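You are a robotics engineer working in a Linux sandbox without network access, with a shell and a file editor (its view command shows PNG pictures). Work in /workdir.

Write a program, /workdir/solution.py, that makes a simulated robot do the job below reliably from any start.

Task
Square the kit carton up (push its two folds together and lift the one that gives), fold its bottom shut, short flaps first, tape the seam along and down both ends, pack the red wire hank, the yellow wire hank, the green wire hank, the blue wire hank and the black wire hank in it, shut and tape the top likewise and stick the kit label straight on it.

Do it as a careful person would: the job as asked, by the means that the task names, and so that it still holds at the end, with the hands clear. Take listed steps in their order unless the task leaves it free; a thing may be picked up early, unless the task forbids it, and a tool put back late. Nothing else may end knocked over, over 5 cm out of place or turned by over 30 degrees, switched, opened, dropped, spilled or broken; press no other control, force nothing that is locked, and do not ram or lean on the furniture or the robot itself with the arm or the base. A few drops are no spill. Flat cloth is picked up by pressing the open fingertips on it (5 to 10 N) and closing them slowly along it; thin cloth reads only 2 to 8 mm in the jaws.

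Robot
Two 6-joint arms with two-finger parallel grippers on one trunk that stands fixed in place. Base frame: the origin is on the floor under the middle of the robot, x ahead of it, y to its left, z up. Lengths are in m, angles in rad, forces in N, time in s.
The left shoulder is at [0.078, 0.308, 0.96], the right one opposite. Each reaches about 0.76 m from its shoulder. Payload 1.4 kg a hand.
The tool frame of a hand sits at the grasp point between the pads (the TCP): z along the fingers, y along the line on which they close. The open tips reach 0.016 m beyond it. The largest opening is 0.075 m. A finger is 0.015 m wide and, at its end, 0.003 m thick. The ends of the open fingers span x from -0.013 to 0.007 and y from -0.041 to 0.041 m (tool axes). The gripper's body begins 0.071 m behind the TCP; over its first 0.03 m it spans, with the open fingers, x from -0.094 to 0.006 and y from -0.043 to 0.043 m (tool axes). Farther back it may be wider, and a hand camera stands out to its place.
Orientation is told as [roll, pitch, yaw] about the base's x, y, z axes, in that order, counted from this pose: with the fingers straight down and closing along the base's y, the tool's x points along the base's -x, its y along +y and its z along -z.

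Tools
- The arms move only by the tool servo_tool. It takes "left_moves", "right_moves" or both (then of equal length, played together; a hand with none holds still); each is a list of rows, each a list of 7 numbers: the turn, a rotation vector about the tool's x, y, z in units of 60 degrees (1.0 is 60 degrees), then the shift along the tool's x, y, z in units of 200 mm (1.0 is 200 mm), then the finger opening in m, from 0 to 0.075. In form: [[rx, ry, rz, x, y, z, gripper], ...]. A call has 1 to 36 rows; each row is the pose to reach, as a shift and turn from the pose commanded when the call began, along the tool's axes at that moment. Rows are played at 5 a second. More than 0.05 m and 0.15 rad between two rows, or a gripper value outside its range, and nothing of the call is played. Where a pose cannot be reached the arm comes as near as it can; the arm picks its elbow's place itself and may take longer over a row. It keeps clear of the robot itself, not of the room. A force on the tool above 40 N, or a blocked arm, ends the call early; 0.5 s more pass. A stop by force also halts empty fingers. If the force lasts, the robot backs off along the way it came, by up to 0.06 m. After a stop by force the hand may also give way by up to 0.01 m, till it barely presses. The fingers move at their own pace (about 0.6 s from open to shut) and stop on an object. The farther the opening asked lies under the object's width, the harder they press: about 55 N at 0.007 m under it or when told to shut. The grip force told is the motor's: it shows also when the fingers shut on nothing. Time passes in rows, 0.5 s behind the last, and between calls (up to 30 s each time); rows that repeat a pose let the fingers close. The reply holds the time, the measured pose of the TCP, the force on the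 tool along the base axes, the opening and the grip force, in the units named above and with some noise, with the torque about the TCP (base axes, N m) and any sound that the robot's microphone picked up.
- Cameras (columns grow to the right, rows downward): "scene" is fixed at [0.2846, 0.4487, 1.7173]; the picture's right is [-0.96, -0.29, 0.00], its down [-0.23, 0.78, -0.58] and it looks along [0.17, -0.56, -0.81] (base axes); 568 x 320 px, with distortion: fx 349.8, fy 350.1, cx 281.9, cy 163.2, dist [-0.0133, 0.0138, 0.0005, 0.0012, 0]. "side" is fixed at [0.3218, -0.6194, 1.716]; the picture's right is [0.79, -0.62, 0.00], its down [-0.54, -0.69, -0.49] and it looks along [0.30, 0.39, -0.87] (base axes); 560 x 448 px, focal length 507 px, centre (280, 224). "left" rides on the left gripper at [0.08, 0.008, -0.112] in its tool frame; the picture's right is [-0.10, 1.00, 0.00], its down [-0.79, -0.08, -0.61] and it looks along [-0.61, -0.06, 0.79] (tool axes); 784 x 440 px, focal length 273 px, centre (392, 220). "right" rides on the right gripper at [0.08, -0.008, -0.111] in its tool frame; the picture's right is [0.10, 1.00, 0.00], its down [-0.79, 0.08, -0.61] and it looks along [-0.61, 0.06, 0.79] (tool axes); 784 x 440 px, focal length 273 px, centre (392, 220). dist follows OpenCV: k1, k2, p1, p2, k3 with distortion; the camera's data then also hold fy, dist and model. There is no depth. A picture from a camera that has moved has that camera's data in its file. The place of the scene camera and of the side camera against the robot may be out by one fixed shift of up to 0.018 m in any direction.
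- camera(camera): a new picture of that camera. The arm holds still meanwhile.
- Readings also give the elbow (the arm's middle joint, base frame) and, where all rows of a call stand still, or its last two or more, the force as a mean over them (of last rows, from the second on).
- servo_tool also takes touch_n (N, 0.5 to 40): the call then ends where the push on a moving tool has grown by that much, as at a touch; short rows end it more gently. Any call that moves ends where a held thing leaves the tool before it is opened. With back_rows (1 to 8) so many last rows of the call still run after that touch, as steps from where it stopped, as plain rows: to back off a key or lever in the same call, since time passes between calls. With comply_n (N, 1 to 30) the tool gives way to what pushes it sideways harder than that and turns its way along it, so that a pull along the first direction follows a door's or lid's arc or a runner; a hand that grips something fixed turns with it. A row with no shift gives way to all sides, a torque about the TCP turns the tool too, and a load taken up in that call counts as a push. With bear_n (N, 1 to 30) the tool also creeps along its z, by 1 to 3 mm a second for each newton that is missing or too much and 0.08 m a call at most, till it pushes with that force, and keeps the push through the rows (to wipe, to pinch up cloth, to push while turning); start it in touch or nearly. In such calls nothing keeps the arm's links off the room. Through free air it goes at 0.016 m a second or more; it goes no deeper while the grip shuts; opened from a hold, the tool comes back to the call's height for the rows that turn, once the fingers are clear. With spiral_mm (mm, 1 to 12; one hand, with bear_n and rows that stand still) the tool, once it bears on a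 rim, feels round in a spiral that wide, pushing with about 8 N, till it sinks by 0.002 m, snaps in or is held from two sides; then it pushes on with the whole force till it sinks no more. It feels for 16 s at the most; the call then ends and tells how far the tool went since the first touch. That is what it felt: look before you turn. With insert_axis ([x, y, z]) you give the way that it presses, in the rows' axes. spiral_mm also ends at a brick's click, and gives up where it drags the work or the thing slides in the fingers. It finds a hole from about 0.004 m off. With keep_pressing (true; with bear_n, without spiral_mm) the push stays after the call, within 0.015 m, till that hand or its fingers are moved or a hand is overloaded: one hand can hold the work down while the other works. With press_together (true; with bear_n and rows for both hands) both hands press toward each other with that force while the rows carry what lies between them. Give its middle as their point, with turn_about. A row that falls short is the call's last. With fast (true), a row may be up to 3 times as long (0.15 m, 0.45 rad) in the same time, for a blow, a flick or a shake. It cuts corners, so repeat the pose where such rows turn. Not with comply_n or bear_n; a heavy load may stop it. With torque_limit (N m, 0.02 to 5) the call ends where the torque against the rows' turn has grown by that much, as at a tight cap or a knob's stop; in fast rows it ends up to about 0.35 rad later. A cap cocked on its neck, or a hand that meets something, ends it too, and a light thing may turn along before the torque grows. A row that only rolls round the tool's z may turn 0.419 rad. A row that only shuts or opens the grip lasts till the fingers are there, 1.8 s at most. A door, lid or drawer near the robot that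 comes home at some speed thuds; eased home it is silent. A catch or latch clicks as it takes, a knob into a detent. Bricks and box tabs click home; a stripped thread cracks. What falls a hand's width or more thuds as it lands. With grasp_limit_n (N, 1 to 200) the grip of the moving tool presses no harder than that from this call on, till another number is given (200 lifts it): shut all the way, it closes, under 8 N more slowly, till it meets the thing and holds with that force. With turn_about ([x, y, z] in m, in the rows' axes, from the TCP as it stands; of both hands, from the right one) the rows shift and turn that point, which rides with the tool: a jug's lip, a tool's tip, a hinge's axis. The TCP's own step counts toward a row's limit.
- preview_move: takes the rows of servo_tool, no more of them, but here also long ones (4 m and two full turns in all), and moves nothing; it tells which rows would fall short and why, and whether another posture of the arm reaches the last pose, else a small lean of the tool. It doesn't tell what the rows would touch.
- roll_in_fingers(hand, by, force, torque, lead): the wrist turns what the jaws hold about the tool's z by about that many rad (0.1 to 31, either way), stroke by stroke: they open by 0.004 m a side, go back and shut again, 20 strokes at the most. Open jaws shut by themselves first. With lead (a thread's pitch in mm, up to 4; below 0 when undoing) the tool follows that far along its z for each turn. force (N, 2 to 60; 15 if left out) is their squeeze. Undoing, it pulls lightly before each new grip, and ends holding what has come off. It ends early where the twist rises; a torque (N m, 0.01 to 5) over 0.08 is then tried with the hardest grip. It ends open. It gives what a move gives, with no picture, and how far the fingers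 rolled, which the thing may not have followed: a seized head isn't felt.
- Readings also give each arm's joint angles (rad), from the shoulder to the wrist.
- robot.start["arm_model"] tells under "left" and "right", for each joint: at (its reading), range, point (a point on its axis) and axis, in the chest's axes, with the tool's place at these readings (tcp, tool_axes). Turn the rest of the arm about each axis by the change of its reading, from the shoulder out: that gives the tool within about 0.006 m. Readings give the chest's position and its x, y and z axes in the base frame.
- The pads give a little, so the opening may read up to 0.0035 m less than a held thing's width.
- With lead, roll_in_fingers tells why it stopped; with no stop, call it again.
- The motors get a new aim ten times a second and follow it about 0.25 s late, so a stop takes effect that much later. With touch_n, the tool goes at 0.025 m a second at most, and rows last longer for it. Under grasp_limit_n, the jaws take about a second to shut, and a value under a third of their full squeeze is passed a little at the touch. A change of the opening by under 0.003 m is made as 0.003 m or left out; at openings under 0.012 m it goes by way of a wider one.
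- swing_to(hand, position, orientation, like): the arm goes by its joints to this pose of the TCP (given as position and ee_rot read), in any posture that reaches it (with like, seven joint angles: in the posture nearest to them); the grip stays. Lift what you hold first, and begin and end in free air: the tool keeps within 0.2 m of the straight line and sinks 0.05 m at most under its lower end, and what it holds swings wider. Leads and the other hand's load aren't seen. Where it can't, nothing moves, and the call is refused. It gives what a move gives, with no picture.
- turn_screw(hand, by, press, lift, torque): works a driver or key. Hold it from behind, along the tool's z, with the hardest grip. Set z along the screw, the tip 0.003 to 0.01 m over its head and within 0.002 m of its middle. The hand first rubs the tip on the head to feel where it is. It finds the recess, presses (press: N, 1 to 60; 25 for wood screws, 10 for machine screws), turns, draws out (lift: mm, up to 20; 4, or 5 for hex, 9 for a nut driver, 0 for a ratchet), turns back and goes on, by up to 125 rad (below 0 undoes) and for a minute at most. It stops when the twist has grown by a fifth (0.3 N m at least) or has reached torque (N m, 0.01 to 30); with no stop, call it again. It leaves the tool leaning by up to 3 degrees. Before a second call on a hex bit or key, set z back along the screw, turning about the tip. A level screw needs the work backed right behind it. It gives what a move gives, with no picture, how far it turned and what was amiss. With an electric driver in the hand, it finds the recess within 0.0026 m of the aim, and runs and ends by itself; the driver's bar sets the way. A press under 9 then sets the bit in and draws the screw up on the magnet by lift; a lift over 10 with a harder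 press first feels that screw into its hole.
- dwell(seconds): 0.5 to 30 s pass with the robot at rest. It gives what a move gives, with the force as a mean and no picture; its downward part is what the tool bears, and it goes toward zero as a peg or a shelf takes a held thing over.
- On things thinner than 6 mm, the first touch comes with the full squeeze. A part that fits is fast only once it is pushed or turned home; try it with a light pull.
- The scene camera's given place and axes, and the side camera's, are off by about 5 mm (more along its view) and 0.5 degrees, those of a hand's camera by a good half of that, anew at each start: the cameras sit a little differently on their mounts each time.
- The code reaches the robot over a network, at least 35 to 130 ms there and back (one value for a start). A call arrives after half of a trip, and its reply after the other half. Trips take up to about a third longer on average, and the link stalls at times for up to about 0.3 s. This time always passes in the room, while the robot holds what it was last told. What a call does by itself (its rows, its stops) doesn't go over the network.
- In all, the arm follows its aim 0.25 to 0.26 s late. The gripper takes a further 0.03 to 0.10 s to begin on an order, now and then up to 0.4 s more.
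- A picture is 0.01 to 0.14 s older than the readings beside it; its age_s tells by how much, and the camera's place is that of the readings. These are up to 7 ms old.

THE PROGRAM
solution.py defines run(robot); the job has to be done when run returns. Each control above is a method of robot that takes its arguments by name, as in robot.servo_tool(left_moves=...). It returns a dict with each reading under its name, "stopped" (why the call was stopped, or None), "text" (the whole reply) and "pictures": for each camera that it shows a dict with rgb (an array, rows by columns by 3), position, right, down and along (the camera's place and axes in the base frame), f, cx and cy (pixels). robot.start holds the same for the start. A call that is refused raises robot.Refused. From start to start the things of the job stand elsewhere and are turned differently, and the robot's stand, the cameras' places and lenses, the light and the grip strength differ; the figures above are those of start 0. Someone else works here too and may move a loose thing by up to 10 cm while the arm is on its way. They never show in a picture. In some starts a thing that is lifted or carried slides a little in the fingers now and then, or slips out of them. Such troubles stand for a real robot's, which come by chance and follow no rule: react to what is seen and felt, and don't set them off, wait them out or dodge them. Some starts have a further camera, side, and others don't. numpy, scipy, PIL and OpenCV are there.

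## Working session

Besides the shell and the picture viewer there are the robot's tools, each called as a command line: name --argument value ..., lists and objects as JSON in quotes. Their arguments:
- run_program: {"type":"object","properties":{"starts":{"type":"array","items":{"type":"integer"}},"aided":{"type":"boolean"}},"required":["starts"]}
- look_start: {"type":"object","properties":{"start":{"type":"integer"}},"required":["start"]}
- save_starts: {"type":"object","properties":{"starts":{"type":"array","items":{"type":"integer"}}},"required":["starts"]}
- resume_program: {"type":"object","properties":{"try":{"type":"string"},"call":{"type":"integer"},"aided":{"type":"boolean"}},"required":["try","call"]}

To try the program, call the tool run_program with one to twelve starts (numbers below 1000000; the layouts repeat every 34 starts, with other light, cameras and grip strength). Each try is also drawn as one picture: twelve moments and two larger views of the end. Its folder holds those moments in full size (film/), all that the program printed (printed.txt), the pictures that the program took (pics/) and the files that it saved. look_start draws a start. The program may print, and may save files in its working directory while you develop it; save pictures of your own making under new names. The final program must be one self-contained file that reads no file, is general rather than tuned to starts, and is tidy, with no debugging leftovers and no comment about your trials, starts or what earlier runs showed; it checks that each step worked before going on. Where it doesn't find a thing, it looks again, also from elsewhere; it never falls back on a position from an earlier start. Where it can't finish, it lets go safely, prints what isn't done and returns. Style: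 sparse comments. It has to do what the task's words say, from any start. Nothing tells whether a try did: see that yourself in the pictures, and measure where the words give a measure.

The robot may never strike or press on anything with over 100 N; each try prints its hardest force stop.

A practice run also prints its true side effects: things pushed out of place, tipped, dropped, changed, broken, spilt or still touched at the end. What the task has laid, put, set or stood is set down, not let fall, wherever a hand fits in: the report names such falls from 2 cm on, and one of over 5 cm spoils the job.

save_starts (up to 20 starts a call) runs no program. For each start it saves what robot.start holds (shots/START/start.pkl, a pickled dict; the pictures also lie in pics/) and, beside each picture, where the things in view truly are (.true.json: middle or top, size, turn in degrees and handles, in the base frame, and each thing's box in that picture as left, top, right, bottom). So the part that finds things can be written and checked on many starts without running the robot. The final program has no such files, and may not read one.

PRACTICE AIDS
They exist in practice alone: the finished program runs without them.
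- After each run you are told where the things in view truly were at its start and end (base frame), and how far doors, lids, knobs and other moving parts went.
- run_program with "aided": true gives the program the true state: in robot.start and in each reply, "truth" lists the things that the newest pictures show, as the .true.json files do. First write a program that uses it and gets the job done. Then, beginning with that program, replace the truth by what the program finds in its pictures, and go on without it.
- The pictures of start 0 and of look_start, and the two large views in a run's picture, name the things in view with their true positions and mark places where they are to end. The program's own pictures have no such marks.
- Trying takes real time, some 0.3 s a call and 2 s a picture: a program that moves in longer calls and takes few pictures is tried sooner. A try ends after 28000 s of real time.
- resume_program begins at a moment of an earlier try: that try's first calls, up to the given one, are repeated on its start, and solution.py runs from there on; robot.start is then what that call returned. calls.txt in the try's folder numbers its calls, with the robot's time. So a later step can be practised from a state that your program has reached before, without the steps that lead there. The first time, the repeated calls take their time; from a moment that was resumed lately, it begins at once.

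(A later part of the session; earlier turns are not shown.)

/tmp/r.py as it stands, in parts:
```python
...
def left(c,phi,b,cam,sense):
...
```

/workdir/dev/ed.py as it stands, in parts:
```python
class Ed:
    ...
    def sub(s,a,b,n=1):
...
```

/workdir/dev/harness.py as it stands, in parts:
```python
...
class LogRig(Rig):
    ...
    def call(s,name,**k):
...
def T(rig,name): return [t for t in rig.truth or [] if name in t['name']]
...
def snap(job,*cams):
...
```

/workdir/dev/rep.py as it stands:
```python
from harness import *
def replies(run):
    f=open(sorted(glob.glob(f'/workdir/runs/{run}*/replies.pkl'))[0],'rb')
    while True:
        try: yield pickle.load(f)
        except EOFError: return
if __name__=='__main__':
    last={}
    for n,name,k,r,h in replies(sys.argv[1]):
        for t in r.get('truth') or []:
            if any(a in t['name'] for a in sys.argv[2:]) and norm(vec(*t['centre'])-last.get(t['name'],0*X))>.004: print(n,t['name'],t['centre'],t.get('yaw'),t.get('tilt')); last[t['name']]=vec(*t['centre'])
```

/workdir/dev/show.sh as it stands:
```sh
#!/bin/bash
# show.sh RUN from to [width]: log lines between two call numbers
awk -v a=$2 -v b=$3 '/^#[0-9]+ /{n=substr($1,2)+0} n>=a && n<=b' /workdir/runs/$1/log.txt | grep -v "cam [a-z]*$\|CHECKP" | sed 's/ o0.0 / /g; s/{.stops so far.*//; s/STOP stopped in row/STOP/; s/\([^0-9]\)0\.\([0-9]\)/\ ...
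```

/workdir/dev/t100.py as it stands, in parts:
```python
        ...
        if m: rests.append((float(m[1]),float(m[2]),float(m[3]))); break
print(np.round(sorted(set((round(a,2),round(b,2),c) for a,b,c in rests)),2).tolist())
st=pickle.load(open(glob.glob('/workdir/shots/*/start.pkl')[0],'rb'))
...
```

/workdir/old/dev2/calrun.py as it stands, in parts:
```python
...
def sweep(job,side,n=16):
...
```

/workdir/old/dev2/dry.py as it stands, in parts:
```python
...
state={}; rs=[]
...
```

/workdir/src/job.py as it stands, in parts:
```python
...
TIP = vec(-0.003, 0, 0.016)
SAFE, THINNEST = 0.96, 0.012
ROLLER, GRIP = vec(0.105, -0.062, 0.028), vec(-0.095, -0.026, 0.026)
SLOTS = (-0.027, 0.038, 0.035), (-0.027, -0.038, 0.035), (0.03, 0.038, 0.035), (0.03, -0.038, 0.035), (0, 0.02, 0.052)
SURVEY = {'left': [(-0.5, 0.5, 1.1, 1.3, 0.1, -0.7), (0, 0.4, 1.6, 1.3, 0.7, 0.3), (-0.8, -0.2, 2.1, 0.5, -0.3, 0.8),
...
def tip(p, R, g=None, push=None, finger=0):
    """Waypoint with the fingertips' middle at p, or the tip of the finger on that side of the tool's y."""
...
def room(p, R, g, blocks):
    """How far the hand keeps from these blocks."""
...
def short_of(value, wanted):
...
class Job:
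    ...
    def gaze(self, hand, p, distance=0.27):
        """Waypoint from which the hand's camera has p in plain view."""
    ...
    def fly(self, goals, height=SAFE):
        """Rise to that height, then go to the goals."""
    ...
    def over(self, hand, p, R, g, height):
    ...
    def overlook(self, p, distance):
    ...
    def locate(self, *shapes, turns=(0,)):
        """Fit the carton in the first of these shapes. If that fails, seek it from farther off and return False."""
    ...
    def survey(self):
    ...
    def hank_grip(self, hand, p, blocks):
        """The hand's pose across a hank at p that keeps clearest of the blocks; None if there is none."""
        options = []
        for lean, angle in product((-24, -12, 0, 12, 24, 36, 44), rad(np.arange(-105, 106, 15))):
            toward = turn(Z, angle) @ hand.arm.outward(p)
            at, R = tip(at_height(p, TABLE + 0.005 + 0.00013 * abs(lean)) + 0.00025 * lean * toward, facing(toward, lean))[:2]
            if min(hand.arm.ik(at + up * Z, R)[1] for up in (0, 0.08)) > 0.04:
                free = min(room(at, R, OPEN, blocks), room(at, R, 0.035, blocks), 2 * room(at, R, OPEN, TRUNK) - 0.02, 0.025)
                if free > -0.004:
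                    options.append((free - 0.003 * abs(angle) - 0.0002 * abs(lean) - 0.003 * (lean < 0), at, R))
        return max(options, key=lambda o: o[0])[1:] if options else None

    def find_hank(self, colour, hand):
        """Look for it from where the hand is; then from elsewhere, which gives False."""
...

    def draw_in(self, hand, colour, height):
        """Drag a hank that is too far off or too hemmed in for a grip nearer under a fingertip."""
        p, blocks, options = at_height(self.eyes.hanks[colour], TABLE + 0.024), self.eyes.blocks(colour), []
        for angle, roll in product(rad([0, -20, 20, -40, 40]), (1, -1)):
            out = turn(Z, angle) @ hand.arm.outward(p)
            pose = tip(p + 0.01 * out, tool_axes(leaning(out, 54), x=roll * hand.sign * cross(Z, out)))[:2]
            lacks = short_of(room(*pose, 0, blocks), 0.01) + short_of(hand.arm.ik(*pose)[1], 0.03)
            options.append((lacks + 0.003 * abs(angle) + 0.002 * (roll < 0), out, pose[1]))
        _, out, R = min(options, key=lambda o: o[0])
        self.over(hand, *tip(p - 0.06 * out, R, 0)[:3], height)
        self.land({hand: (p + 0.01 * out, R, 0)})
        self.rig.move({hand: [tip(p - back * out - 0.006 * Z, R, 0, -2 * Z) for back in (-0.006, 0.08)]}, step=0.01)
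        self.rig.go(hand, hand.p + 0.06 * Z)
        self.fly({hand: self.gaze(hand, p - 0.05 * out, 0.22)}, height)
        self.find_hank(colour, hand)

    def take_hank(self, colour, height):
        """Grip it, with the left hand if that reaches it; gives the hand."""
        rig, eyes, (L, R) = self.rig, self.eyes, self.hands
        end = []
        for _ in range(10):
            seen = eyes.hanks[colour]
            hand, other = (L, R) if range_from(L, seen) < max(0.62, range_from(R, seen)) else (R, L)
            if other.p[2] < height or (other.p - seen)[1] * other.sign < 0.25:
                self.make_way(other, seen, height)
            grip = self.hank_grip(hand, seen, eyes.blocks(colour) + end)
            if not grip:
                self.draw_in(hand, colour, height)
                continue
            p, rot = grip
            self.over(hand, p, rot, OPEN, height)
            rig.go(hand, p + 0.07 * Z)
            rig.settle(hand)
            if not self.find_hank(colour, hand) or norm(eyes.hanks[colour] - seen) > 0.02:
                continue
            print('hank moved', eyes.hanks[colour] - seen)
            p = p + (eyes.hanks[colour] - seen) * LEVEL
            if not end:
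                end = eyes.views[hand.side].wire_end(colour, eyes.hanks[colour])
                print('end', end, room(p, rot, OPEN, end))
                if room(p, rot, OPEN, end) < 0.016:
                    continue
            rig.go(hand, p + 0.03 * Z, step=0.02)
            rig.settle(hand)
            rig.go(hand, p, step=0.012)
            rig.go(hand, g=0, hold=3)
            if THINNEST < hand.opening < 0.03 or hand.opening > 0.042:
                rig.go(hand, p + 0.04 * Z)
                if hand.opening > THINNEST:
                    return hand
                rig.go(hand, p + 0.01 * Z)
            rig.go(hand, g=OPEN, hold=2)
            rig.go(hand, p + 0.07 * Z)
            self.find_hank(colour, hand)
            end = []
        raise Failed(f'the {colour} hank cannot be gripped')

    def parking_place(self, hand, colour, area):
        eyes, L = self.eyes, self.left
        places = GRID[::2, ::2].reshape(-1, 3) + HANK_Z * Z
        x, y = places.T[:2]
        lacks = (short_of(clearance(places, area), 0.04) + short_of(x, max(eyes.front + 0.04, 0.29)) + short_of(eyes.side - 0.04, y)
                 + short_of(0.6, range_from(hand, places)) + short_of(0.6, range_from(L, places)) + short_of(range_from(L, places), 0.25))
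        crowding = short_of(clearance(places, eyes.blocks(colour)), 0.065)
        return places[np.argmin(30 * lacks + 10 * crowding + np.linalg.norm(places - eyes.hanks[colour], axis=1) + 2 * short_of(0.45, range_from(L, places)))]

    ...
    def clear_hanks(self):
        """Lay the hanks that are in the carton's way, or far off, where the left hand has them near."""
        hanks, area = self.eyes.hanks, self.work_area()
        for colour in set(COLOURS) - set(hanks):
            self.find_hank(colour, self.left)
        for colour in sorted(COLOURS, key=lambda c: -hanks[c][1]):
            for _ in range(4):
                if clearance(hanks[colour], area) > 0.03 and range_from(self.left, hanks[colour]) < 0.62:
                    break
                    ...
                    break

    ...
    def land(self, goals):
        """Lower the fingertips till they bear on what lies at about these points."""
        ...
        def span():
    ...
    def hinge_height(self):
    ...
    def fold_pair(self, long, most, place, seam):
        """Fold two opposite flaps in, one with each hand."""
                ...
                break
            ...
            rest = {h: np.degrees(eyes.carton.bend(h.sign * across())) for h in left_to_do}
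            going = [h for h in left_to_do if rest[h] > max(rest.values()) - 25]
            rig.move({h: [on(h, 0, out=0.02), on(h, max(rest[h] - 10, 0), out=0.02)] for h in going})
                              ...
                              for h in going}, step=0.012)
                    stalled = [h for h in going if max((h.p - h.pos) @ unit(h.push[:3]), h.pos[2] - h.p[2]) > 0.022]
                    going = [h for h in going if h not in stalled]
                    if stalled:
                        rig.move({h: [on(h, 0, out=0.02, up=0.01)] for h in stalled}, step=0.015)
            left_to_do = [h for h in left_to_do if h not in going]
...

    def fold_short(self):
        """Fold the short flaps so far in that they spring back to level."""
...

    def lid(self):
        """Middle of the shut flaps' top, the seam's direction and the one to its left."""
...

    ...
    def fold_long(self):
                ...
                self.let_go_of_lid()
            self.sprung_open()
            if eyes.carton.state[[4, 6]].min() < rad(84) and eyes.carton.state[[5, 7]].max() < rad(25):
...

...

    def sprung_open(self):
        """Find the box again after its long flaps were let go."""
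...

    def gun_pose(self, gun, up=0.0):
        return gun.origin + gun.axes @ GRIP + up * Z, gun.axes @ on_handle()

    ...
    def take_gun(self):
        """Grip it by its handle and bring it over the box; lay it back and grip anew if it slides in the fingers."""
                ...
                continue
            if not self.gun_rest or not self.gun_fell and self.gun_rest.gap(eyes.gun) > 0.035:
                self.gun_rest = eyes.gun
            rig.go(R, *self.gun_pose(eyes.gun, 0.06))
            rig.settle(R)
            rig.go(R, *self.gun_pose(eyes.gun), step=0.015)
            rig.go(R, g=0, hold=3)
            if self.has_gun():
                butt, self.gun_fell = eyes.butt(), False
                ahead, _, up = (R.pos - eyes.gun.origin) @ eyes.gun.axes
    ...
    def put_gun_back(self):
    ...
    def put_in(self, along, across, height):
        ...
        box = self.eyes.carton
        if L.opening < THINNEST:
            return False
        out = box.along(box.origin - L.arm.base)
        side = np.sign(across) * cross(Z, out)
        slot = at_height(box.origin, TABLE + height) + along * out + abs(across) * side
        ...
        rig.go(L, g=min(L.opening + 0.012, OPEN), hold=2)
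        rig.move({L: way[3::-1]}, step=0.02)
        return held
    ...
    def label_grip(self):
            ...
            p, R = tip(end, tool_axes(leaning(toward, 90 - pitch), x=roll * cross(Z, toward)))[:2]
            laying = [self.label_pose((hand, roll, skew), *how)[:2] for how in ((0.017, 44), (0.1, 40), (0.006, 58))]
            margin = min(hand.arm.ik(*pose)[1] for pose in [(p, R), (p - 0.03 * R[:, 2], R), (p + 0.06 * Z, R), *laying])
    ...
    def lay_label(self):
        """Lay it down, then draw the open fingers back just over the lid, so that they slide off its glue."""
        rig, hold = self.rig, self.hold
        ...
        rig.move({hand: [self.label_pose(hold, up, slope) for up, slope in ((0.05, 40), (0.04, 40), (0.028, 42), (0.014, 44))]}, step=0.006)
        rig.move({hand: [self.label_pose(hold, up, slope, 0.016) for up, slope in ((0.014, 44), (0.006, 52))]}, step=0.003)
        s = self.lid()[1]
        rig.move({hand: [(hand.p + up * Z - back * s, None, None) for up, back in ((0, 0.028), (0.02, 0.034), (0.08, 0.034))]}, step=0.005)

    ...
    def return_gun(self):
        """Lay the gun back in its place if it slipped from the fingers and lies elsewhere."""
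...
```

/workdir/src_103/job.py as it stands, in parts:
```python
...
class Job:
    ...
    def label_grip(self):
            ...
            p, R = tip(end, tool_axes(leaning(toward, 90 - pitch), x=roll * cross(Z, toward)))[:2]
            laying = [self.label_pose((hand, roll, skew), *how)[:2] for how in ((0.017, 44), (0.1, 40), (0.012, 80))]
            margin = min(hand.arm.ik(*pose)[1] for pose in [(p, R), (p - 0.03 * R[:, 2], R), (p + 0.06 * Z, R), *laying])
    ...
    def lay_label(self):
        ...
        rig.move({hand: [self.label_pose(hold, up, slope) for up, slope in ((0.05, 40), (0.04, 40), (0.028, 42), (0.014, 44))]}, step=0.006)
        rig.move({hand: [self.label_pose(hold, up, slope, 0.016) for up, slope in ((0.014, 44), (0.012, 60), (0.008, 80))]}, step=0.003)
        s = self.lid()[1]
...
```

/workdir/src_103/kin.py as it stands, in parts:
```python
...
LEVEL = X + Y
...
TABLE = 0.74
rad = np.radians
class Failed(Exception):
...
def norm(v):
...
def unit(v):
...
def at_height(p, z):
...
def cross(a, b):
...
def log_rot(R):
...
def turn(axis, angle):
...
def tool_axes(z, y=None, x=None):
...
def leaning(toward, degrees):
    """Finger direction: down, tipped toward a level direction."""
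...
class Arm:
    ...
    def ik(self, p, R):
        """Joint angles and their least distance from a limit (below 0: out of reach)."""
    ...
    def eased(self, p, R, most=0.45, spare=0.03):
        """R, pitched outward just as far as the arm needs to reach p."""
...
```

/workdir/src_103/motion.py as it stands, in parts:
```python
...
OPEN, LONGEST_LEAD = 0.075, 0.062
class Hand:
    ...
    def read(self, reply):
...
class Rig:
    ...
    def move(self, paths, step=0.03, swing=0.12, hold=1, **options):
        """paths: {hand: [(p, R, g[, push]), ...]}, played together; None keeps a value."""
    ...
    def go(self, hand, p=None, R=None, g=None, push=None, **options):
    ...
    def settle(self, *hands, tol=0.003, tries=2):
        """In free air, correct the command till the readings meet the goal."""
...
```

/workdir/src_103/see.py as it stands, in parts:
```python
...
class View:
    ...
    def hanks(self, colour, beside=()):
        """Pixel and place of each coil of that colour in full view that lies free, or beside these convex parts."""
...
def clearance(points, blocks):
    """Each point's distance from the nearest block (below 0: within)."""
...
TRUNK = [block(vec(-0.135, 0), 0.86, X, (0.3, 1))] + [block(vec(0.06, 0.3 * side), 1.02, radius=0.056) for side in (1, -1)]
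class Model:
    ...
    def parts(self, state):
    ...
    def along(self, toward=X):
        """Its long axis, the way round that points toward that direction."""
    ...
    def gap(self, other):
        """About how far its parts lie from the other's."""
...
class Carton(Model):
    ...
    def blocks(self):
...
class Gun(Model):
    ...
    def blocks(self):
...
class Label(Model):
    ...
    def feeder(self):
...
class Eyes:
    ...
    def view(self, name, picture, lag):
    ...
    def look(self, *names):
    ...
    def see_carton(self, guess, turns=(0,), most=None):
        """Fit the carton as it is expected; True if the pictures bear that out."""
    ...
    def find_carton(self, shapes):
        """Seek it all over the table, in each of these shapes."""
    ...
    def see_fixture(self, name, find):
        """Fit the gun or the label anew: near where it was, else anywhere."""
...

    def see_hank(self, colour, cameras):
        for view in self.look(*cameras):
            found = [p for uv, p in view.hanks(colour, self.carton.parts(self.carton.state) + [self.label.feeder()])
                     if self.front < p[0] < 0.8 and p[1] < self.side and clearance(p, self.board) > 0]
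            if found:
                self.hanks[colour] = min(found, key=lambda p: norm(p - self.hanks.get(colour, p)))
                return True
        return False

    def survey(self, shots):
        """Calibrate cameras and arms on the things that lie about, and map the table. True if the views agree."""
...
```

```bash
cd /workdir; cp -r src src_107; cd dev; cat > e108.py <<'E'
from ed import Ed
with Ed('job.py') as e:
    e.sub("((0.017, 44), (0.1, 40), (0.006, 58))","((0.017, 44), (0.1, 40), (0.012, 80))")
    e.sub('"""Lay it down, then draw the open fingers back just over the lid, so that they slide off its glue."""','"""Lay it down; the open fingers tip up and draw back just over the lid, which takes them off its glue."""')
    e.sub("((0.014, 44), (0.006, 52))]}, step=0.003)","((0.014, 44), (0.012, 60), (0.008, 80))]}, step=0.003)")
    e.sub("((0, 0.028), (0.02, 0.034), (0.08, 0.034))]}, step=0.005)","((0, 0.014), (0.02, 0.022), (0.08, 0.025))]}, step=0.005)")
    # hanks
    e.sub("room(at, R, OPEN, TRUNK) - 0.02, 0.025)","room(at, R, OPEN, TRUNK) - 0.02, 0.021)")
    e.sub("- 0.0002 * abs(lean) - 0.003 * (lean < 0), at, R))","- 0.0002 * abs(lean) - 0.003 * (lean < 0 or lean > 30), at, R))")
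    e.sub("""            rig.go(hand, g=0, hold=3)
            if THINNEST < hand.opening < 0.03""","""            rig.go(hand, g=0, hold=6, grasp_limit_n=GENTLE)
            if THINNEST < hand.opening < 0.03""")
    e.sub("""            rig.go(hand, g=OPEN, hold=2)
            rig.go(hand, p + 0.07 * Z)
            self.find_hank(colour, hand)
            end = []""","""            rig.go(hand, g=OPEN, hold=2)
            rig.go(hand, p + 0.07 * Z, grasp_limit_n=FULL)
            self.find_hank(colour, hand)
            end = []""")
    e.sub("""                rig.go(hand, p + 0.07 * Z)
                eyes.hanks[colour] = place""","""                rig.go(hand, p + 0.07 * Z, grasp_limit_n=FULL)
                eyes.hanks[colour] = place""")
    e.sub("""        if L.opening < THINNEST:
            return False
        out = box""","""        if L.opening < THINNEST:
            rig.go(L, g=OPEN, grasp_limit_n=FULL)
            return False
        out = box""")
    e.sub("rig.move({L: way[3::-1]}, step=0.02)","rig.move({L: way[3::-1]}, step=0.02, grasp_limit_n=FULL)")
    e.sub("SAFE, THINNEST = 0.96, 0.012\n","SAFE, THINNEST = 0.96, 0.012\nGENTLE, FULL = 14, 200\n")
    e.sub("crowding = short_of(clearance(places, eyes.blocks(colour)), 0.065)","crowding = short_of(clearance(places, eyes.blocks(colour)), 0.065) + 0.3 * short_of(np.linalg.norm(places - self.berth, axis=1), 0.22)")
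    # drag
    e.span('''    def draw_in(self, hand, colour, height):''','''    def take_hank(''','''    def drag(self, hand, p, force, blocks, height):
        """Drag the thing whose top is at p nearer under a fingertip, and look at it there."""
        options = []
        for angle, roll in product(rad([0, -20, 20, -40, 40]), (1, -1)):
            out = turn(Z, angle) @ hand.arm.outward(p)
            pose = tip(p + 0.01 * out, tool_axes(leaning(out, 54), x=roll * hand.sign * cross(Z, out)))[:2]
            lacks = short_of(room(*pose, 0, blocks), 0.01) + short_of(hand.arm.ik(*pose)[1], 0.03)
            options.append((lacks + 0.003 * abs(angle) + 0.002 * (roll < 0), out, pose[1]))
        _, out, R = min(options, key=lambda o: o[0])
        self.over(hand, *tip(p - 0.06 * out, R, 0)[:3], height)
        self.land({hand: (p + 0.01 * out, R, 0)})
        self.rig.move({hand: [tip(p - back * out - 0.006 * Z, R, 0, -force * (Z + slip * out)) for back, slip in ((-0.006, 0), (0.08, 0.2))]}, step=0.01)
        self.rig.go(hand, hand.p + 0.06 * Z)
        self.fly({hand: self.gaze(hand, p - 0.05 * out, 0.22)}, height)

''')
    e.sub("""                self.draw_in(hand, colour, height)
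""","""                self.drag(hand, at_height(seen, TABLE + 0.024), 2, eyes.blocks(colour), height)
                self.find_hank(colour, hand)
""")
    e.sub("""            if not self.gun_rest or not self.gun_fell and self.gun_rest.gap(eyes.gun) > 0.035:
                self.gun_rest = eyes.gun
""","""            if not self.gun_rest or not self.gun_fell and self.gun_rest.gap(eyes.gun) > 0.035:
                self.gun_rest = eyes.gun
            if min(R.arm.ik(*self.gun_pose(eyes.gun, up))[1] for up in (0, 0.1, 0.2)) < -0.02:
                self.drag(R, at_height(eyes.gun.origin, TABLE + 0.054), 12, eyes.carton.blocks(), SAFE)
                eyes.see_fixture('gun', eyes.find_gun)
                self.gun_fell = True
                continue
""")
    # flaps
    e.sub("""        for _ in range(4):
            rest = {h: np.degrees""","""        for _ in range(4 if long else 2):
            rest = {h: np.degrees""")
    e.span('''    def fold_short(self):''','''    def lid(self):''','''    def spread_long(self):
        """Bend the long flaps a little outward, so that the short ones pass between them."""
        c, across = at_height(self.eyes.carton.origin, self.hinge_height()), cross(Z, self.eyes.carton.along())

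        def inside(hand, out, up, force=0.0):
            outward, ahead = hand.sign * across, cross(across, Z)
            return tip(c + out * outward + up * Z, tool_axes(leaning(-outward, 12) + 0.25 * ahead, x=-ahead), 0, force * outward)
        self.fly({h: inside(h, 0.06, 0.11) for h in self.hands}, c[2] + 0.13)
        self.rig.move({h: [inside(h, 0.047, 0.085)] for h in self.hands})
        self.rig.settle(*self.hands)
        self.rig.move({h: [inside(h, 0.045, 0.05), inside(h, 0.088, 0.048, 1.5)] for h in self.hands}, step=0.01, hold=10)
        self.rig.move({h: [inside(h, 0.058, 0.05), inside(h, 0.058, 0.12)] for h in self.hands}, step=0.015)

    def fold_short(self):
        """Fold the short flaps so far in that they spring back to level."""
        rig, eyes = self.rig, self.eyes
        place, seam = (self.berth, -self.left.arm.outward(self.berth)) if eyes.carton.sealed else (self.bench, Y)
        for _ in range(4):
            on = self.fold_pair(False, 157, place, seam)
            if not on:
                self.spread_long()
                continue
            rig.call('dwell', seconds=5)
            rig.move({h: [on(h, 125), on(h, 100), on(h, 70, up=0.04)] for h in self.hands}, step=0.012)
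            folded = copy(eyes.carton)
            folded.state[[4, 6]] = rad(87)
            self.overlook(folded.origin, 0.27)
            self.locate(folded, eyes.carton)
            if eyes.carton.state[[4, 6]].min() > rad(76):
                return
        raise Failed('the short flaps do not stay folded')

''')
with Ed('see.py') as e:
    e.span("    def see_hank(self, colour, cameras):","    def survey(self, shots):",'''    def see_hank(self, colour, cameras):
        beside = self.carton.parts(self.carton.state) + [self.label.feeder()]
        found = [p for view in self.look(*cameras) for uv, p in view.hanks(colour, beside)
                 if self.front < p[0] < 0.8 and -0.65 < p[1] < self.side and clearance(p, self.board) > 0]
        if found:
            self.hanks[colour] = min(found, key=lambda p: norm(p - self.hanks.get(colour, found[0])))
        return bool(found)

''')
E
python e108.py; cat ed.py; grep -n "def eased" -A14 ../src/kin.py; grep -n "def ik" -A32 ../src/kin.py
```

```text
class Ed:
    def __init__(s,p): s.p='/workdir/src/'+p; s.t=open(s.p).read()
    def __enter__(s): return s
    def __exit__(s,e,*a):
        if e is None: open(s.p,'w').write(s.t)
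    def sub(s,a,b,n=1):
        assert s.t.count(a)>=1,a
        assert n==0 or s.t.count(a)==n,(s.t.count(a),a)
        s.t=s.t.replace(a,b)
    def span(s,a,b,new):
        i=s.t.index(a); j=s.t.index(b,i+1) if b else len(s.t); s.t=s.t[:i]+new+s.t[j:]
144:    def eased(self, p, R, most=0.45, spare=0.03):
145-        """R, pitched outward just as far as the arm needs to reach p."""
146-        across = cross(Z, self.outward(p))
147-        best, best_margin = R, self.ik(p, R)[1]
148-        for angle in np.arange(0.02, most, 0.02):
149-            if best_margin >= spare:
150-                break
151-            pitched = turn(across, -angle) @ R
152-            margin = self.ik(p, pitched)[1]
153-            if margin > best_margin + 0.005:
154-                best, best_margin = pitched, margin
155-        return best
156-
157-    def jacobian(self, q):
158-        pts, R = self.chain(q)
124:    def ik(self, p, R):
125-        """Joint angles and their least distance from a limit (below 0: out of reach)."""
126-        w = p - R @ WRIST_TO_TCP - self.base
127-        yaw = heading(w)
128-        M = exp_rot(-Z * yaw) @ R
129-        pitch = np.arctan2(M[0, 2], M[2, 2]) % (2 * np.pi)
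130-        r = np.hypot(w[0], w[1]) - 0.02 - WRIST * np.sin(pitch)
131-        h = w[2] - WRIST * np.cos(pitch)
132-        d = np.hypot(r, h)
133-        bend = np.arccos(min(max((d * d - UPPER ** 2 - FORE ** 2) / (2 * UPPER * FORE), -1), 1))
134-        q1 = np.arctan2(r, h) - np.arctan2(FORE * np.sin(bend), UPPER + FORE * np.cos(bend))
135-        q2 = bend + FORE_BEND
136-        q = vec(yaw, q1, q2, wrap(pitch - q1 - q2), -np.arcsin(min(max(M[1, 2], -1), 1)),
137-                np.arctan2(M[1, 0], M[1, 1])) - self.offset
138-        q -= self.flex * levers(q)
139-        return q, min((q - Q_LOW).min(), (Q_HIGH - q).min(), 8 * (UPPER + FORE - d))
140-
141-    def outward(self, p):
142-        return unit((p - self.base) * LEVEL)
143-
144-    def eased(self, p, R, most=0.45, spare=0.03):
145-        """R, pitched outward just as far as the arm needs to reach p."""
146-        across = cross(Z, self.outward(p))
147-        best, best_margin = R, self.ik(p, R)[1]
148-        for angle in np.arange(0.02, most, 0.02):
149-            if best_margin >= spare:
150-                break
151-            pitched = turn(across, -angle) @ R
152-            margin = self.ik(p, pitched)[1]
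153-            if margin > best_margin + 0.005:
154-                best, best_margin = pitched, margin
155-        return best
156-
```

```bash
cd /workdir/dev; cat > t101.py <<'E'
exec(open('t100.py').read().split("rng=")[0].replace("print(np.round","(np.round"))
j=Job.__new__(Job)
for x,y,a in sorted(set((round(a,2),round(b,2),c) for a,b,c in rests))+[(.607,-.718,29)]:
    g=Gun(x,y,rad(a)); o=[]
    for up in (0,.06,.2):
        p,rot=j.gun_pose(g,up); e=R.arm.eased(p,rot); o+=[R.arm.ik(p,rot)[1],np.degrees(norm(log_rot(e.T@rot))),R.arm.ik(p,e)[1]]
    if min(o[::3])<.05: print(x,y,a,np.round(o,2))
E
python t101.py
```

```text
0.55 -0.63 24.0 [ 0.04  0.    0.04 -0.02  2.29  0.05 -0.36 12.61  0.04]
0.55 -0.63 25.0 [ 0.01  1.15  0.04 -0.05  3.44  0.06 -0.39 13.75  0.05]
0.57 -0.59 17.0 [ 0.42  0.    0.42  0.36  0.    0.36 -0.01  2.29  0.07]
0.6 -0.64 6.0 [ 0.26  0.    0.26  0.21  0.    0.21 -0.14  5.73  0.05]
0.6 -0.59 24.0 [ 0.05  0.    0.05 -0.01  1.15  0.03 -0.34 12.61  0.06]
0.66 -0.62 -0.0 [ 0.18  0.    0.18  0.13  0.    0.13 -0.2   6.88  0.03]
0.66 -0.56 33.0 [-0.39 13.75  0.04 -0.44 14.9   0.03 -0.75 25.21  0.06]
0.607 -0.718 29 [-0.96 25.21 -0.2  -1.01 25.21 -0.23 -1.29 25.21 -0.49]
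```

```bash
cd /workdir/dev; cat > e109.py <<'E'
from ed import Ed
with Ed('job.py') as e:
    e.sub("""            if min(R.arm.ik(*self.gun_pose(eyes.gun, up))[1] for up in (0, 0.1, 0.2)) < -0.02:
""","""            p, rot = self.gun_pose(eyes.gun, 0.2)
            if R.arm.ik(p, R.arm.eased(p, rot))[1] < -0.02:
""")
E
python e109.py; cd ..; cat > /tmp/x.py <<'E'
from rep import replies
def setup(job):
    rig=job.rig
    for n,name,k,r,H in replies('107_start115'):
        if n==589:
            for h in rig.hands: vars(h).update(H[h.side])
    rig.n=589; job.right.weight=None; job.gun_fell=True
def lab(job):
    job.take_gun(); job.put_gun_back(); job.return_gun(); snap(job,'scene'); print(T(job.rig,'gun'))
E
cat /tmp/x.py | dev/mk.sh 107_start115 494 "setup,lab" -; cp solution.py /tmp/sol115.py; cat /dev/null | dev/mk.sh 107_start100 513 "*rest('fold_short',True)"
```

```text
(no output)
```

resume_program --try "107_start100" --call 513 --aided true

```text
start 100: the program ran to its end; ended at 931 s after 199 calls; force stops 1, the hardest at 40 N; side effects: none; picture: runs/108_start100/film.png
truly, at the start (base frame, m): kit carton middle [0.408, -0.311, 0.742], turned -88.0 degrees; wire hank middle [0.41, -0.151, 0.753], turned -46.0 degrees; kit carton inside top [0.369, -0.312, 0.813], turned -88.0 degrees; wire hank middle [0.303, 0.204, 0.753], turned 100.0 degrees; wire hank middle [0.423, -0.019, 0.753], turned -132.0 degrees; wire hank middle [0.438, 0.121, 0.753], turned 69.0 degrees; wire hank middle [0.306, -0.08, 0.753], turned 99.0 degrees; kit label middle [0.581, -0.04, 0.815], turned -118.0 degrees; kit carton left bottom flap middle [0.33, -0.284, 0.748], turned to 0.0 degrees (shut 90.0, open 0.0); kit carton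 front bottom flap middle [0.327, -0.314, 0.742], turned to 0.0 degrees (shut 90.0, open 0.0); kit carton left wall middle [0.407, -0.281, 0.748], turned to 2.0 degrees (shut 90.0, open 0.0); kit carton left top flap middle [0.485, -0.278, 0.748], turned to 0.0 degrees (shut 90.0, open 0.0); kit carton front top flap middle [0.49, -0.308, 0.742], turned to 0.0 degrees (shut 90.0, open 0.0); kit carton back bottom flap middle [0.332, -0.454, 0.751], turned to 0.0 degrees (shut 90.0, open 0.0); kit carton back wall middle [0.414, -0.451, 0.751], turned to 178.0 degrees (shut 90.0, open 0.0); tote middle [0.468, 0.597, 0.782], turned -90.0 degrees
truly, at the end (base frame, m): kit carton middle [0.497, -0.325, 0.787], turned 177.0 degrees; wire hank middle [0.488, -0.215, 0.758], turned 15.0 degrees; kit label middle [0.581, -0.04, 0.815], turned -118.0 degrees; kit carton right top flap middle [0.401, -0.249, 0.865], turned to -1.0 degrees (shut 90.0, open 0.0); kit carton right wall middle [0.402, -0.249, 0.787], turned to 92.2 degrees (shut 90.0, open 0.0); kit carton front top flap middle [0.499, -0.294, 0.85], turned to 61.9 degrees (shut 90.0, open 0.0); kit carton back top flap middle [0.508, -0.215, 0.847], turned to 66.7 degrees (shut 90.0, open 0.0); kit carton back wall middle [0.51, -0.182, 0.787], turned to 87.8 degrees (shut 90.0, open 0.0)
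truly, parts that move: kit carton left bottom flap turns from 90 (shut) to 0 (open) degrees: 0 at the start, 0 to 156.7 on the way, 89.7 at the end; kit carton front bottom flap turns from 90 (shut) to 0 (open) degrees: 0 at the start, -0.1 to 90.4 on the way, 90.1 at the end; kit carton left wall turns from 90 (shut) to 0 (open) degrees: 2 at the start, 2 to 135 on the way, 92.2 at the end; kit carton left top flap turns from 90 (shut) to 0 (open) degrees: 0 at the start, -0.2 to 2.4 on the way, 1 at the end; kit carton front top flap turns from 90 (shut) to 0 (open) degrees: 0 at the start, -11.2 to 106.3 on the way, 61.9 at the end; kit carton back bottom flap turns from 90 (shut) to 0 (open) degrees: 0 at the start, -23.4 to 90.5 on the way, 90 at the end; kit carton back wall turns from 90 (shut) to 0 (open) degrees: 178 at the start, 45 to 178 on the way, 87.8 at the end; kit carton back top flap turns from 90 (shut) to 0 (open) degrees: 0 at the start, -0.6 to 114.7 on the way, 66.7 at the end
FAILED Failed('the carton is not to be seen as it should be')
```

```bash
cd /workdir/dev; ./show.sh 108_start100 513 580 200 | grep -v "fold_pair:5[56][0-9] .*e\[[-0-9 ]*\]\[[-0-9 ]*\]$" | head -70
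```

```text
#514 fly:117  L[.288 -.016 .976] F[4 -8 3] e[1 -2 -1][0 0 0] R[.487 -.245 .977] F[-14 2 -4] e[0 -1 -1][0 0 0]  | KTF=5 LBF=90 LTF=2 LW=92 RBF=90 RTF=-3 RW=92
#515 cam left  | C[.45, -.079, .787] yaw-49.0 tilt90
#518 cam side  | FBF=90
Carton upright [ .391 -.123] [-48  92   1  -2  -6   6] 136 [.03 .09]
#521 fold_pair:563  L[.313 -.047 .866] F[-12 13 3] e[-21 23 -22][7 4 -2] R[.461 -.206 .885] F[16 -9 4] e[24 -20 -3][-2 -6 0]  | RTF=3 C[.452, -.071, .787] yaw-45.0 tilt90
#522 fold_pair:568  R[.482 -.236 .903] F[-14 1 -4] e[7 -9 -4][-2 -2 1]  | RTF=1 C[.469, -.095, .787] yaw-46.0 tilt90
#523 fold_pair:563  L[.335 -.073 .844] F[-8 8 5] e[-14 13 -16][4 3 -2]  | RTF=3 C[.474, -.103, .787] yaw-46.0 tilt90
#524 fold_pair:563  L[.335 -.076 .835] F[4 -6 4] e[-14 11 11][2 1 -2] STOP 5 (left hand): force at 40 N (the readings are from after the stop); the commanded pose is now the measured one {'stopped in 
#526 fold_pair:568  L[.3 -.027 .904] F[6 -7 1] e[2 1 -3][0 -1 1]  | C[.473, -.116, .787] yaw-54.0 tilt90
Carton upright [ .41  -.154] [-54  93  -4  -2  -5   4] 105 [.02 .06]
#531 fold_pair:559  L[.327 -.051 .894] F[-6 7 -0] e[1 1 -3][0 -1 0] R[.483 -.263 .901] F[-1 1 4] e[0 2 4][1 -1 0]  | RTF=-5 C[.504, -.129, .787] yaw-70.0 tilt90
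#536 fold_pair:563  L[.359 -.102 .882] F[-7 9 -1] e[1 -6 -6][-1 0 0] R[.436 -.213 .882] F[12 -3 -0] e[-15 8 -6][1 4 0]  | KBF=90 KTF=8 RTF=-1 C[.516, -.097, .787] yaw-90.0 tilt90
#537 fold_pair:563  L[.361 -.107 .843] F[-8 10 5] e[-10 7 -16][2 2 0] R[.431 -.204 .848] F[8 -2 1] e[-6 0 -12][1 2 0]  | KTF=13 RTF=3 C[.525, -.09, .787] yaw-91.0 tilt90
#538 fold_pair:563  L[.364 -.105 .828] F[-8 9 9] e[-8 9 4][3 1 0] R[.445 -.22 .832] F[6 -5 8] e[8 -17 8][-2 -2 -1]  | KTF=24
#539 fold_pair:563  L[.347 -.077 .8 ] F[-6 5 6] e[-12 20 2][6 1 -1] R[.474 -.241 .806] F[1 -2 6] e[24 -22 8][-3 -5 -2]  | KTF=30 RTF=1 C[.537, -.081, .787] yaw-89.0 tilt90
#540 fold_short:599 dwell L[.342 -.074 .799] F[-7 6 5] e[-18 23 1][7 2 -1] R[.474 -.241 .806] F[-0 -2 7] e[25 -21 8][-3 -6 -2]  | KTF=27
#541 fold_short:600  L[.369 -.112 .905] F[-2 -0 -5] e[-1 0 -2][0 1 0] R[.437 -.206 .905] F[1 1 -4] e[-3 0 -1][0 0 0]  | KTF=12 RTF=-1 C[.537, -.073, .787] yaw-90.0 tilt90
#542 fly:117  L[.304 .03 1.043] F[4 -8 5] e[-1 1 2][0 0 0] R[.259 -.259 1.043] F[3 -3 5] e[0 0 2][0 0 0]
Carton upright [ .463 -.071] [-90  91  87   1  87   6] 132 [.01 .25]
== fold_long
#547 fly:117  L[.363 .148 1.021] F[7 -5 5] e[3 -2 1][0 0 0] R[.533 -.072 .941] F[-13 -6 -5] o.0504 e[-2 -2 -6][-1 1 0]
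Carton upright [ .462 -.068] [-90  92  87   0  87  12] 96 [.07 .21]
#552 carry_box:527  R[.53 -.07 .871] F[9 3 1] o.0504 e[-4 -2 -16][-1 2 0]
#553 carry_box:528  R[.531 -.07 .87 ] F[-0 -2 1] o.0026 e[-3 -2 -17][-1 2 0]  | FTF=-1 C[.529, -.072, .787] yaw-90.0 tilt90
#554 carry_box:531  R[.498 -.317 .886] F[10 1 -3] o.0026 e[-5 -1 -9][0 2 1]  | FTF=-6 C[.496, -.318, .804] yaw173.0 tilt97
#555 carry_box:532  R[.503 -.317 .893] F[1 1 -7] o.0026 e[0 -1 -2][0 0 0]  | C[.502, -.32, .811] yaw172.0 tilt97
#556 carry_box:533  R[.497 -.317 .883] F[7 0 1] o.0026 e[-6 -1 -4][0 1 0]  | C[.495, -.319, .802] yaw172.0 tilt96
#557 carry_box:534  R[.499 -.318 .883] F[5 1 1] o.0396 e[-3 -1 -4][0 1 0]  | C[.495, -.321, .787] yaw172.0 tilt90
#558 carry_box:535  R[.504 -.317 .953] F[3 -0 -3] o.0396 e[2 -1 6][0 -1 0]
Carton upright [ .505 -.249] [-8 92 87 12 87  4] 96 [.07 .25]
#563 fly:117  L[.388 -.049 1.062] F[-11 10 -10] e[-2 -2 -4][0 1 0] R[.334 -.307 1.067] F[4 -1 4] e[-4 0 1][0 0 0]
Carton upright [ .505 -.251] [172  92  87   3  87  11] 118 [.02 .27]
#568 fly:117  L[.263 .085 1.097] F[5 -2 6] e[-2 4 -1][0 0 0] R[.213 -.258 1.1 ] F[1 -2 -3] e[0 0 1][0 0 0]
Carton upright [ .504 -.251] [172  92  87   2  87  11] 165 [.01 .19]
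#573 fly:117  L[.51 -.127 .966] F[-14 10 -4] e[-1 -1 -11][0 0 0] R[.481 -.374 .976] F[-10 6 -4] e[1 -2 -5][0 0 0]
Carton upright [ .507 -.249] [171  92  87  -1  87   5] 75 [.09 .17]
```

```bash
cd /workdir/dev; sed -n 1,40p vis.py | cut -c1-180; for r in ../runs/107_*; do awk -v r=$(basename $r) '/^== /{s=$2;k=0} s=="fold_short"&&/fold_pair:562/{k++; if(k<=2){n=split($0,a," e\\["); printf "%s %s [%s [%s; ", (k==1?"\n" r:""), $1, substr(a[2],1,index(a[2],"]")), substr(a[3],1,index(a[3],"]"))}} s=="fold_short"&&/^Carton/{c=$0} /CHECKP/&&s=="fold_short"{printf " %s", substr(c,index(c,"] [")+2)}' $r/log.txt; done | cut -c1-190
```

```text
import sys; sys.path.insert(0,'/workdir/src')
from see import *
import pickle,glob,os,json
np.set_printoptions(precision=3,suppress=True,linewidth=200)
def load(f): return dict(pickle.load(open(f[:-3]+'pkl','rb')),rgb=cv2.imread(f)[:,:,::-1])
def replies(run):
    f=open(sorted(glob.glob(f'/workdir/runs/{run}*'))[0]+'/replies.pkl','rb')
    while True:
        try: yield pickle.load(f)
        except EOFError: return
def overlay(V,rgb,models,size=390,pad=1.35,wire=True):
    P=np.vstack([p for m in models for p in m.parts(m.state)]); uv=V.project(P); lo,hi=np.clip(uv.min(0),0,V.size),np.clip(uv.max(0),0,V.size); c=(lo+hi)/2; k=size/max((hi-lo).max(
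    M=np.array([[k,0,size/2-k*c[0]],[0,k,size/2-k*c[1]]]); im=cv2.warpAffine(cv2.convertScaleAbs(rgb[:,:,::-1],alpha=190/V.tint[2]),M,(size,size),flags=cv2.INTER_CUBIC)
    px=lambda q:np.clip((q-c)*k*16+size*8,-1e6,1e6).round().astype('i4')
    for m in models:
        if wire:
            for p in m.parts(m.state): cv2.polylines(im,[cv2.convexHull(px(V.project(p)))],True,(255,80,0),1,16,4)
        for e in m.outline(V,3)[1]: cv2.circle(im,tuple(map(int,px(e))),20,(0,255,0),-1,16,4)
    cv2.putText(im,getattr(V,'tag',V.name),(3,14),0,.5,(0,255,255),1); return im
def grid(ims,cols=4,name='a'):
    ims=list(ims)
    while len(ims)%cols: ims.append(ims[0]*0)
    cv2.imwrite(f'/workdir/out/{name}.png',np.vstack([np.hstack(ims[i:i+cols]) for i in range(0,len(ims),cols)]))
def survey_views(run):
    """eyes and views of a run's survey, from its first checkpoint"""
    import harness,types
    d=sorted(glob.glob(f'/workdir/runs/{run}*'))[0]; s=int(d.split('start')[-1])
    st=pickle.load(open(f'/workdir/shots/{s%34}/start.pkl','rb')); job=harness.Job(Rig(types.SimpleNamespace(start=st)))
    n=min(int(os.path.basename(f)[2:-4]) for f in glob.glob(d+'/ck*.pkl')); harness.restore(job,(run,n))
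    rs={r[0]:r for r in replies(run)}; shots=[(k,p,0) for k,p in st['pictures'].items()] if s<34 else []
    for f in sorted(glob.glob(d+'/c[0-9]*.jpg')):
        k=int(os.path.basename(f)[1:4]); c=f.split('_')[-1][:-4]
        if k<=n: shots.append((c,load(f),BACKLASH*np.sign(rs[k][4][c]['slack']) if c in SIDES else 0))
    return job,shots,[job.eyes.view(*sh) for sh in shots]
def top(a): 
    a=np.asarray(a,'f4'); a=a if a.ndim==3 else np.dstack([a]*3)
    return cv2.resize(np.clip(a[::-1,::-1]*255,0,255).astype('u1'),None,fx=1.5,fy=1.5,interpolation=0)
def at_call(run,n):
    """job restored from the last checkpoint before call n, and the view of picture n"""
    import harness,types

107_start100 #173 [-1 -2 -1] [0 -3 -5];  #174 [-1 1 -6] [0 -7 -7];  [-91.  87.  86.  -0.  87.  -4.] 181 [0.   0.04]
107_start100 #523 [-21 23 -21] [23 -21 -1];  #525 [-15 12 -15] [;  [-47.  91.  87.  -2.  87.   5.] 117 [0.01 0.21]
107_start109 #127 [-2 -2 -4] [-2 -3 -3];  #128 [-2 3 -12] [-2 -6 -6];  [-88.  89.  87.   0.  87.  -2.] 187 [0.   0.02]
107_start109 #376 [0 -4 -1] [-4 -1 -4];  #377 [-3 -1 -7] [-1 -4 -4];  [-50.  90.  87.  -3.  87.   2.] 177 [0.01 0.03]
107_start110 #129 [3 -2 -3] [-1 -4 -3];  #130 [2 2 -10] [-2 -8 -6];  [-91.  89.  87.   0.  87.  -5.] 173 [0.02 0.05]
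107_start110 #378 [-1 -2 -3] [-4 -4 -6];  #379 [-4 1 -8] [-1 -5 -7];  [-50.  91.  87.  -3.  87.   2.] 149 [0.02 0.03]
107_start111 #119 [-4 1 -3] [0 -7 -3];  #120 [-1 4 -11] [-3 -10 -9];  [-93.  88.  87.   2.  87.  -7.] 138 [0.01 0.02]
107_start111 #375 [-2 1 -4] [-3 -3 -3];  #376 [-6 6 -11] [-2 -6 -4];  [-48.  89.  87.  -2.  87.   1.] 155 [0.   0.04]
107_start112 #173 [-1 -2 -3] [-1 -2 -3];  #174 [-1 3 -10] [-2 -5 -6];  [-93.  87.  87.  -2.  87.  -5.] 201 [0.   0.03]
107_start112 #437 [-1 -2 -1] [-3 -2 -4];  #438 [-3 1 -5] [0 -5 -3];  [-56.  92.  87.  -3.  87.   1.] 198 [0.01 0.02]
107_start113 #113 [0 0 -3] [0 -4 -2];  #114 [-1 2 -6] [-1 -5 -7];  [-92.  87.  87.  -2.  87.  -4.] 235 [0.   0.04]
107_start113 #353 [0 -2 -3] [-5 -4 -2];  #354 [-3 1 -7] [-4 -5 -3];  [-52.  91.  87.  -1.  87.  -0.] 213 [0.   0.03]
107_start114 #107 [-1 1 -4] [2 -4 -3];  #108 [-3 5 -12] [1 -6 -6];  [-92.  88.  87.  -2.  87.  -7.] 204 [0.02 0.03]
107_start114 #342 [0 -1 -3] [-4 -3 -5];  #343 [-3 3 -6] [-2 -7 -3];  [-50.  88.  87.  -2.  87.   1.] 185 [0.04 0.04]
107_start115 #170 [0 -1 -3] [-1 -2 -3];  #171 [0 5 -12] [-1 -7 -7];  [-90.  90.  87.  -0.  87.  -4.] 167 [0.01 0.03]
107_start115 #447 [-1 -2 -2] [2 0 -5];  #448 [-5 2 -7] [7 -3 -5];  [-45.  92.  87.  -2.  87.   1.] 164 [0.01 0.  ]
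107_start116 #162 [0 -2 -4] [-1 -3 -4];  #163 [-1 2 -11] [-1 -6 -6];  [-90.  89.  87.  -1.  87.  -6.] 180 [0.01 0.04]
107_start117 #135 [0 0 -2] [2 -4 -3];  #136 [1 3 -11] [-1 -7 -7];  [-93.  88.  87.  -0.  87.  -5.] 240 [0.   0.04]
107_start117 #367 [1 -1 -2] [-1 -4 -5];  #368 [-1 1 -6] [2 -7 -8];  [-48.  90.  87.  -2.  87.   2.] 232 [0.   0.02]
107_start118 #110 [-3 -1 -7] [-3 -3 -3];  #111 [-4 6 -15] [-3 -7 -7];  [-90.  89.  87.   2.  87.  -8.] 196 [0.   0.04]
107_start118 #360 [0 0 -5] [-5 -6 -6];  #361 [-4 4 -10] [-3 -10 -6];  [-51.  89.  87.  -1.  87.   1.] 172 [0.   0.01]
107_start119 #158 [-1 -2 -4] [-1 -4 -1];  #159 [-1 1 -13] [-1 -4 -8];  [-89.  88.  86.  -0.  87.  -1.] 222 [0.   0.04]
107_start119 #409 [1 -3 0] [2 -5 -7];  #410 [-1 -2 -5] [4 -8 -5];  [-48.  89.  87.  -2.  87.   1.] 178 [0.   0.01]
```

```bash
cd /workdir/dev; cat > t102.py <<'E'
import re,glob,numpy as np
rows=[]
for f in sorted(glob.glob('/workdir/runs/107_*/log.txt')+glob.glob('/workdir/runs/103_*/log.txt')):
    s=''; ln='562' if '107_' in f else None; buf=[]
    for l in open(f):
        if l.startswith('=='): s=l.split()[1]; buf=[]
        if s=='fold_short' and ' fold_pair:' in l: buf.append(l)
        if s=='fold_short' and ' dwell' in l:
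            rows.append([max(np.hypot(int(a),int(b)) for a,b in re.findall(r' e\[(-?\d+) (-?\d+)',x)) for x in buf[-4:]])
print(len(rows),np.max(rows,0),np.mean(rows,0))
E
python t102.py
cat > e110.py <<'E'
from ed import Ed
with Ed('job.py') as e:
    e.sub("for _ in range(4 if long else 2):","for _ in range(4 if long else 1):")
    e.sub("going = [h for h in left_to_do if rest[h] > max(rest.values()) - 25]","going = [h for h in left_to_do if not long or rest[h] > max(rest.values()) - 25]")
    e.sub("""                    stalled = [h for h in going if max((h.p - h.pos) @ unit(h.push[:3]), h.pos[2] - h.p[2]) > 0.022]
""","""                    stalled = [h for h in going if max((h.p - h.pos) @ unit(h.push[:3]), h.pos[2] - h.p[2]) > 0.022]
                    if not long and (stalled or sweep[0] < 0.5 and max(norm((h.p - h.pos) * LEVEL) for h in going) > 0.02):
                        stalled = going
""")
    e.span("""            on = self.fold_pair(False, 157, place, seam)""","""        raise Failed('the short flaps do not stay folded')""","""            on = self.fold_pair(False, 157, place, seam)
            if on:
                rig.call('dwell', seconds=5)
                rig.move({h: [on(h, 125), on(h, 100), on(h, 70, up=0.04)] for h in self.hands}, step=0.012)
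            folded = copy(eyes.carton)
            folded.state[[4, 6]] = rad(87)
            self.overlook(folded.origin, 0.27)
            if not eyes.see_carton(folded, most=0.12):
                self.find_flaps([4, 6], (87, 0))
            least = eyes.carton.state[[4, 6]].min()
            if on and least > rad(76):
                return
            if least < rad(25):
                self.spread_long()
""")
    e.span("    def sprung_open(self):","    def gun_pose(",'''    def find_flaps(self, pair, angles):
        """Find the box again, each flap of that pair at about one of these angles."""
        shapes = [copy(self.eyes.carton) for _ in range(4)]
        for shape, both in zip(shapes, product(angles, angles)):
            shape.state[pair] = rad(both)
        self.overlook(shapes[0].origin, 0.27)
        if not self.eyes.find_carton(shapes):
            self.locate(*shapes)

''')
    e.sub("self.sprung_open()","self.find_flaps([5, 7], (45, 10))",2)
E
python e110.py; grep -n "print(" ../src/*.py | cut -c1-170; head -8 ../src/kin.py ../src/see.py; cat dry.py | head -30
```

```text
44 [ 8.60232527 10.44030651 13.45362405 13.        ] [4.49193209 7.03487522 8.88071601 7.77862602]
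../src/job.py:182:        print('plan', self.opening_place, self.bench, self.berth, self.spot)
../src/job.py:252:            print('hank moved', eyes.hanks[colour] - seen)
../src/job.py:256:                print('end', end, room(p, rot, OPEN, end))
../src/job.py:303:                print('parked', colour, place, eyes.hanks[colour])
../src/job.py:400:            print('span', flat, span())
../src/job.py:675:            print('gun moved', eyes.gun.state - gun.state)
../src/job.py:701:                print('slid', slid, grip, lean)
../src/job.py:743:        print('roller', self.roller())
../src/job.py:797:        print('tail', redness[16:25].mean() - np.percentile(redness, 25))
../src/job.py:809:        print('cover', covered)
../src/job.py:940:        print('in box', colour, [round(100 * view.shows(c, floor).mean()) for c in COLOURS])
../src/job.py:995:        print('grip', [round(o[0]) for o in options])
../src/job.py:1009:            print(hand.side, hold[1:], np.degrees(np.arcsin(-R[2, 2])))
../src/job.py:1020:        print('label moved', eyes.label.state - label.state)
../src/job.py:1072:                    print('skew', np.degrees(skew))
../src/job.py:1120:            print(f'Stopped, as {trouble}. Not done:', ', '.join(step[0] for step in STEPS[k:]))
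../src/job.py:1124:    print('The kit is packed, taped and labelled.')
../src/see.py:557:        print(type(model).__name__, getattr(model, 'rest', ''), model.state[:2].round(3), np.degrees(model.state[2:]).round(), model.support, np.round(m
../src/see.py:623:        print('survey', error)
==> ../src/kin.py <==
import cv2
import numpy as np
from scipy.spatial.transform import Rotation

X, Y, Z = np.eye(3)
LEVEL = X + Y
DOWN = np.diag([-1.0, 1.0, -1.0])
TABLE = 0.74

==> ../src/see.py <==
from copy import deepcopy as copy
from motion import *

LONG, WIDE, HIGH, FLAP, BOARD = 0.2, 0.14, 0.091, 0.071, 0.0036
HANK_Z, LABEL_Z = TABLE + 0.011, TABLE + 0.075
COLOURS = 'red', 'yellow', 'green', 'blue', 'black'
BACKLASH = 0.002
HAND_SPREAD = np.r_[[0.0025] * 3, [0.005] * 3, rad([0.45, 0.5, 0.5, 3, 3, 3]), [0.003] * 3]
"""Ideal robot and eyes: reach of all steps in each layout."""
from world import *
import io,contextlib
from t93 import cloud,gap
ALL=['plan','clear_hanks','square_up','stand_up','fold_short','fold_long','seal','tip_over','set_upright','pack','fold_short','fold_long','seal','stick_label','finish']
def dry(s,steps=ALL):
    J=world(s); rig,E=J.rig,J.eyes; log=[]
    for h in rig.hands: h.p,h.R=J.home(h)[:2]; h.pos,h.rot=h.p,h.R
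    def play(plans,**k):
        for h in plans:
            h.q=h.goal; h.pos,h.rot=h.p,h.R; g0=h.g; h.g=plans[h][-1][1]; w=where()
            if g0!=h.g: h.opening=h.g or (.05 if any(n in w for n in('hank','put_in')) else .0217 if 'gun' in w else 0)
            if h.side=='left' and 'squeeze' in w:
                c,u=E.carton.origin,E.carton.axes[:,0]; h.pos=h.pos-u*max(0,(tip_of(h)-c)@u+.172)
        d=gap(*[cloud(h.side,h.p,h.R,h.g) for h in rig.hands]); w=where(1); J.gaps[w]=min(J.gaps.get(w,1),d)
        return True
    J.gaps={}; old=rig.move
    def move(paths,**k):
        w=where(1)
        for h,path in paths.items():
            p,R=h.p,h.R
            for b in path if k.get('step')!=.045 else path[-1:]:
                p,R=p if b[0] is None else b[0],R if b[1] is None else b[1]; Re=h.arm.eased(p,R)
                g=h.g if b[2] is None else b[2]; fx=E.label.blocks()[:1]+E.fixtures()[-1:]+([] if 'gun' in w or h.weight else E.gun.blocks())
                log.append((w,h.side,h.arm.ik(p,Re)[1],np.degrees(norm(log_rot(R.T@Re))),p,room(p,Re,g,TRUNK),1 if 'label' in w else room(p,Re,g,fx)))
        return old(paths,**k)
    rig.play,rig.move,rig.settle,rig.call=play,move,lambda *a,**k:None,lambda *a,**k:{}
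    def see_carton(g,*a,**k): E.carton=copy(g); return True
    J.ends_taped=lambda:True; J.seam_taped=lambda:J.fly({J.right:(lambda c,s,w:(c-.17*s-.04*w+.1*Z,facing(s,10),OPEN))(*J.lid()),J.left:J.gaze(J.left,J.lid()[0]+.06*J.lid()[2])}) or True; oldr=J.roll; J.roll=lambda *a,**k:(oldr(*a,**k),'rip')[1]
    E.see_carton=see_carton; E.see_hank=lambda *a:True; E.see_fixture=lambda *a:True; E.butt=lambda:np.zeros(2); E.look=lambda *a:[]
```

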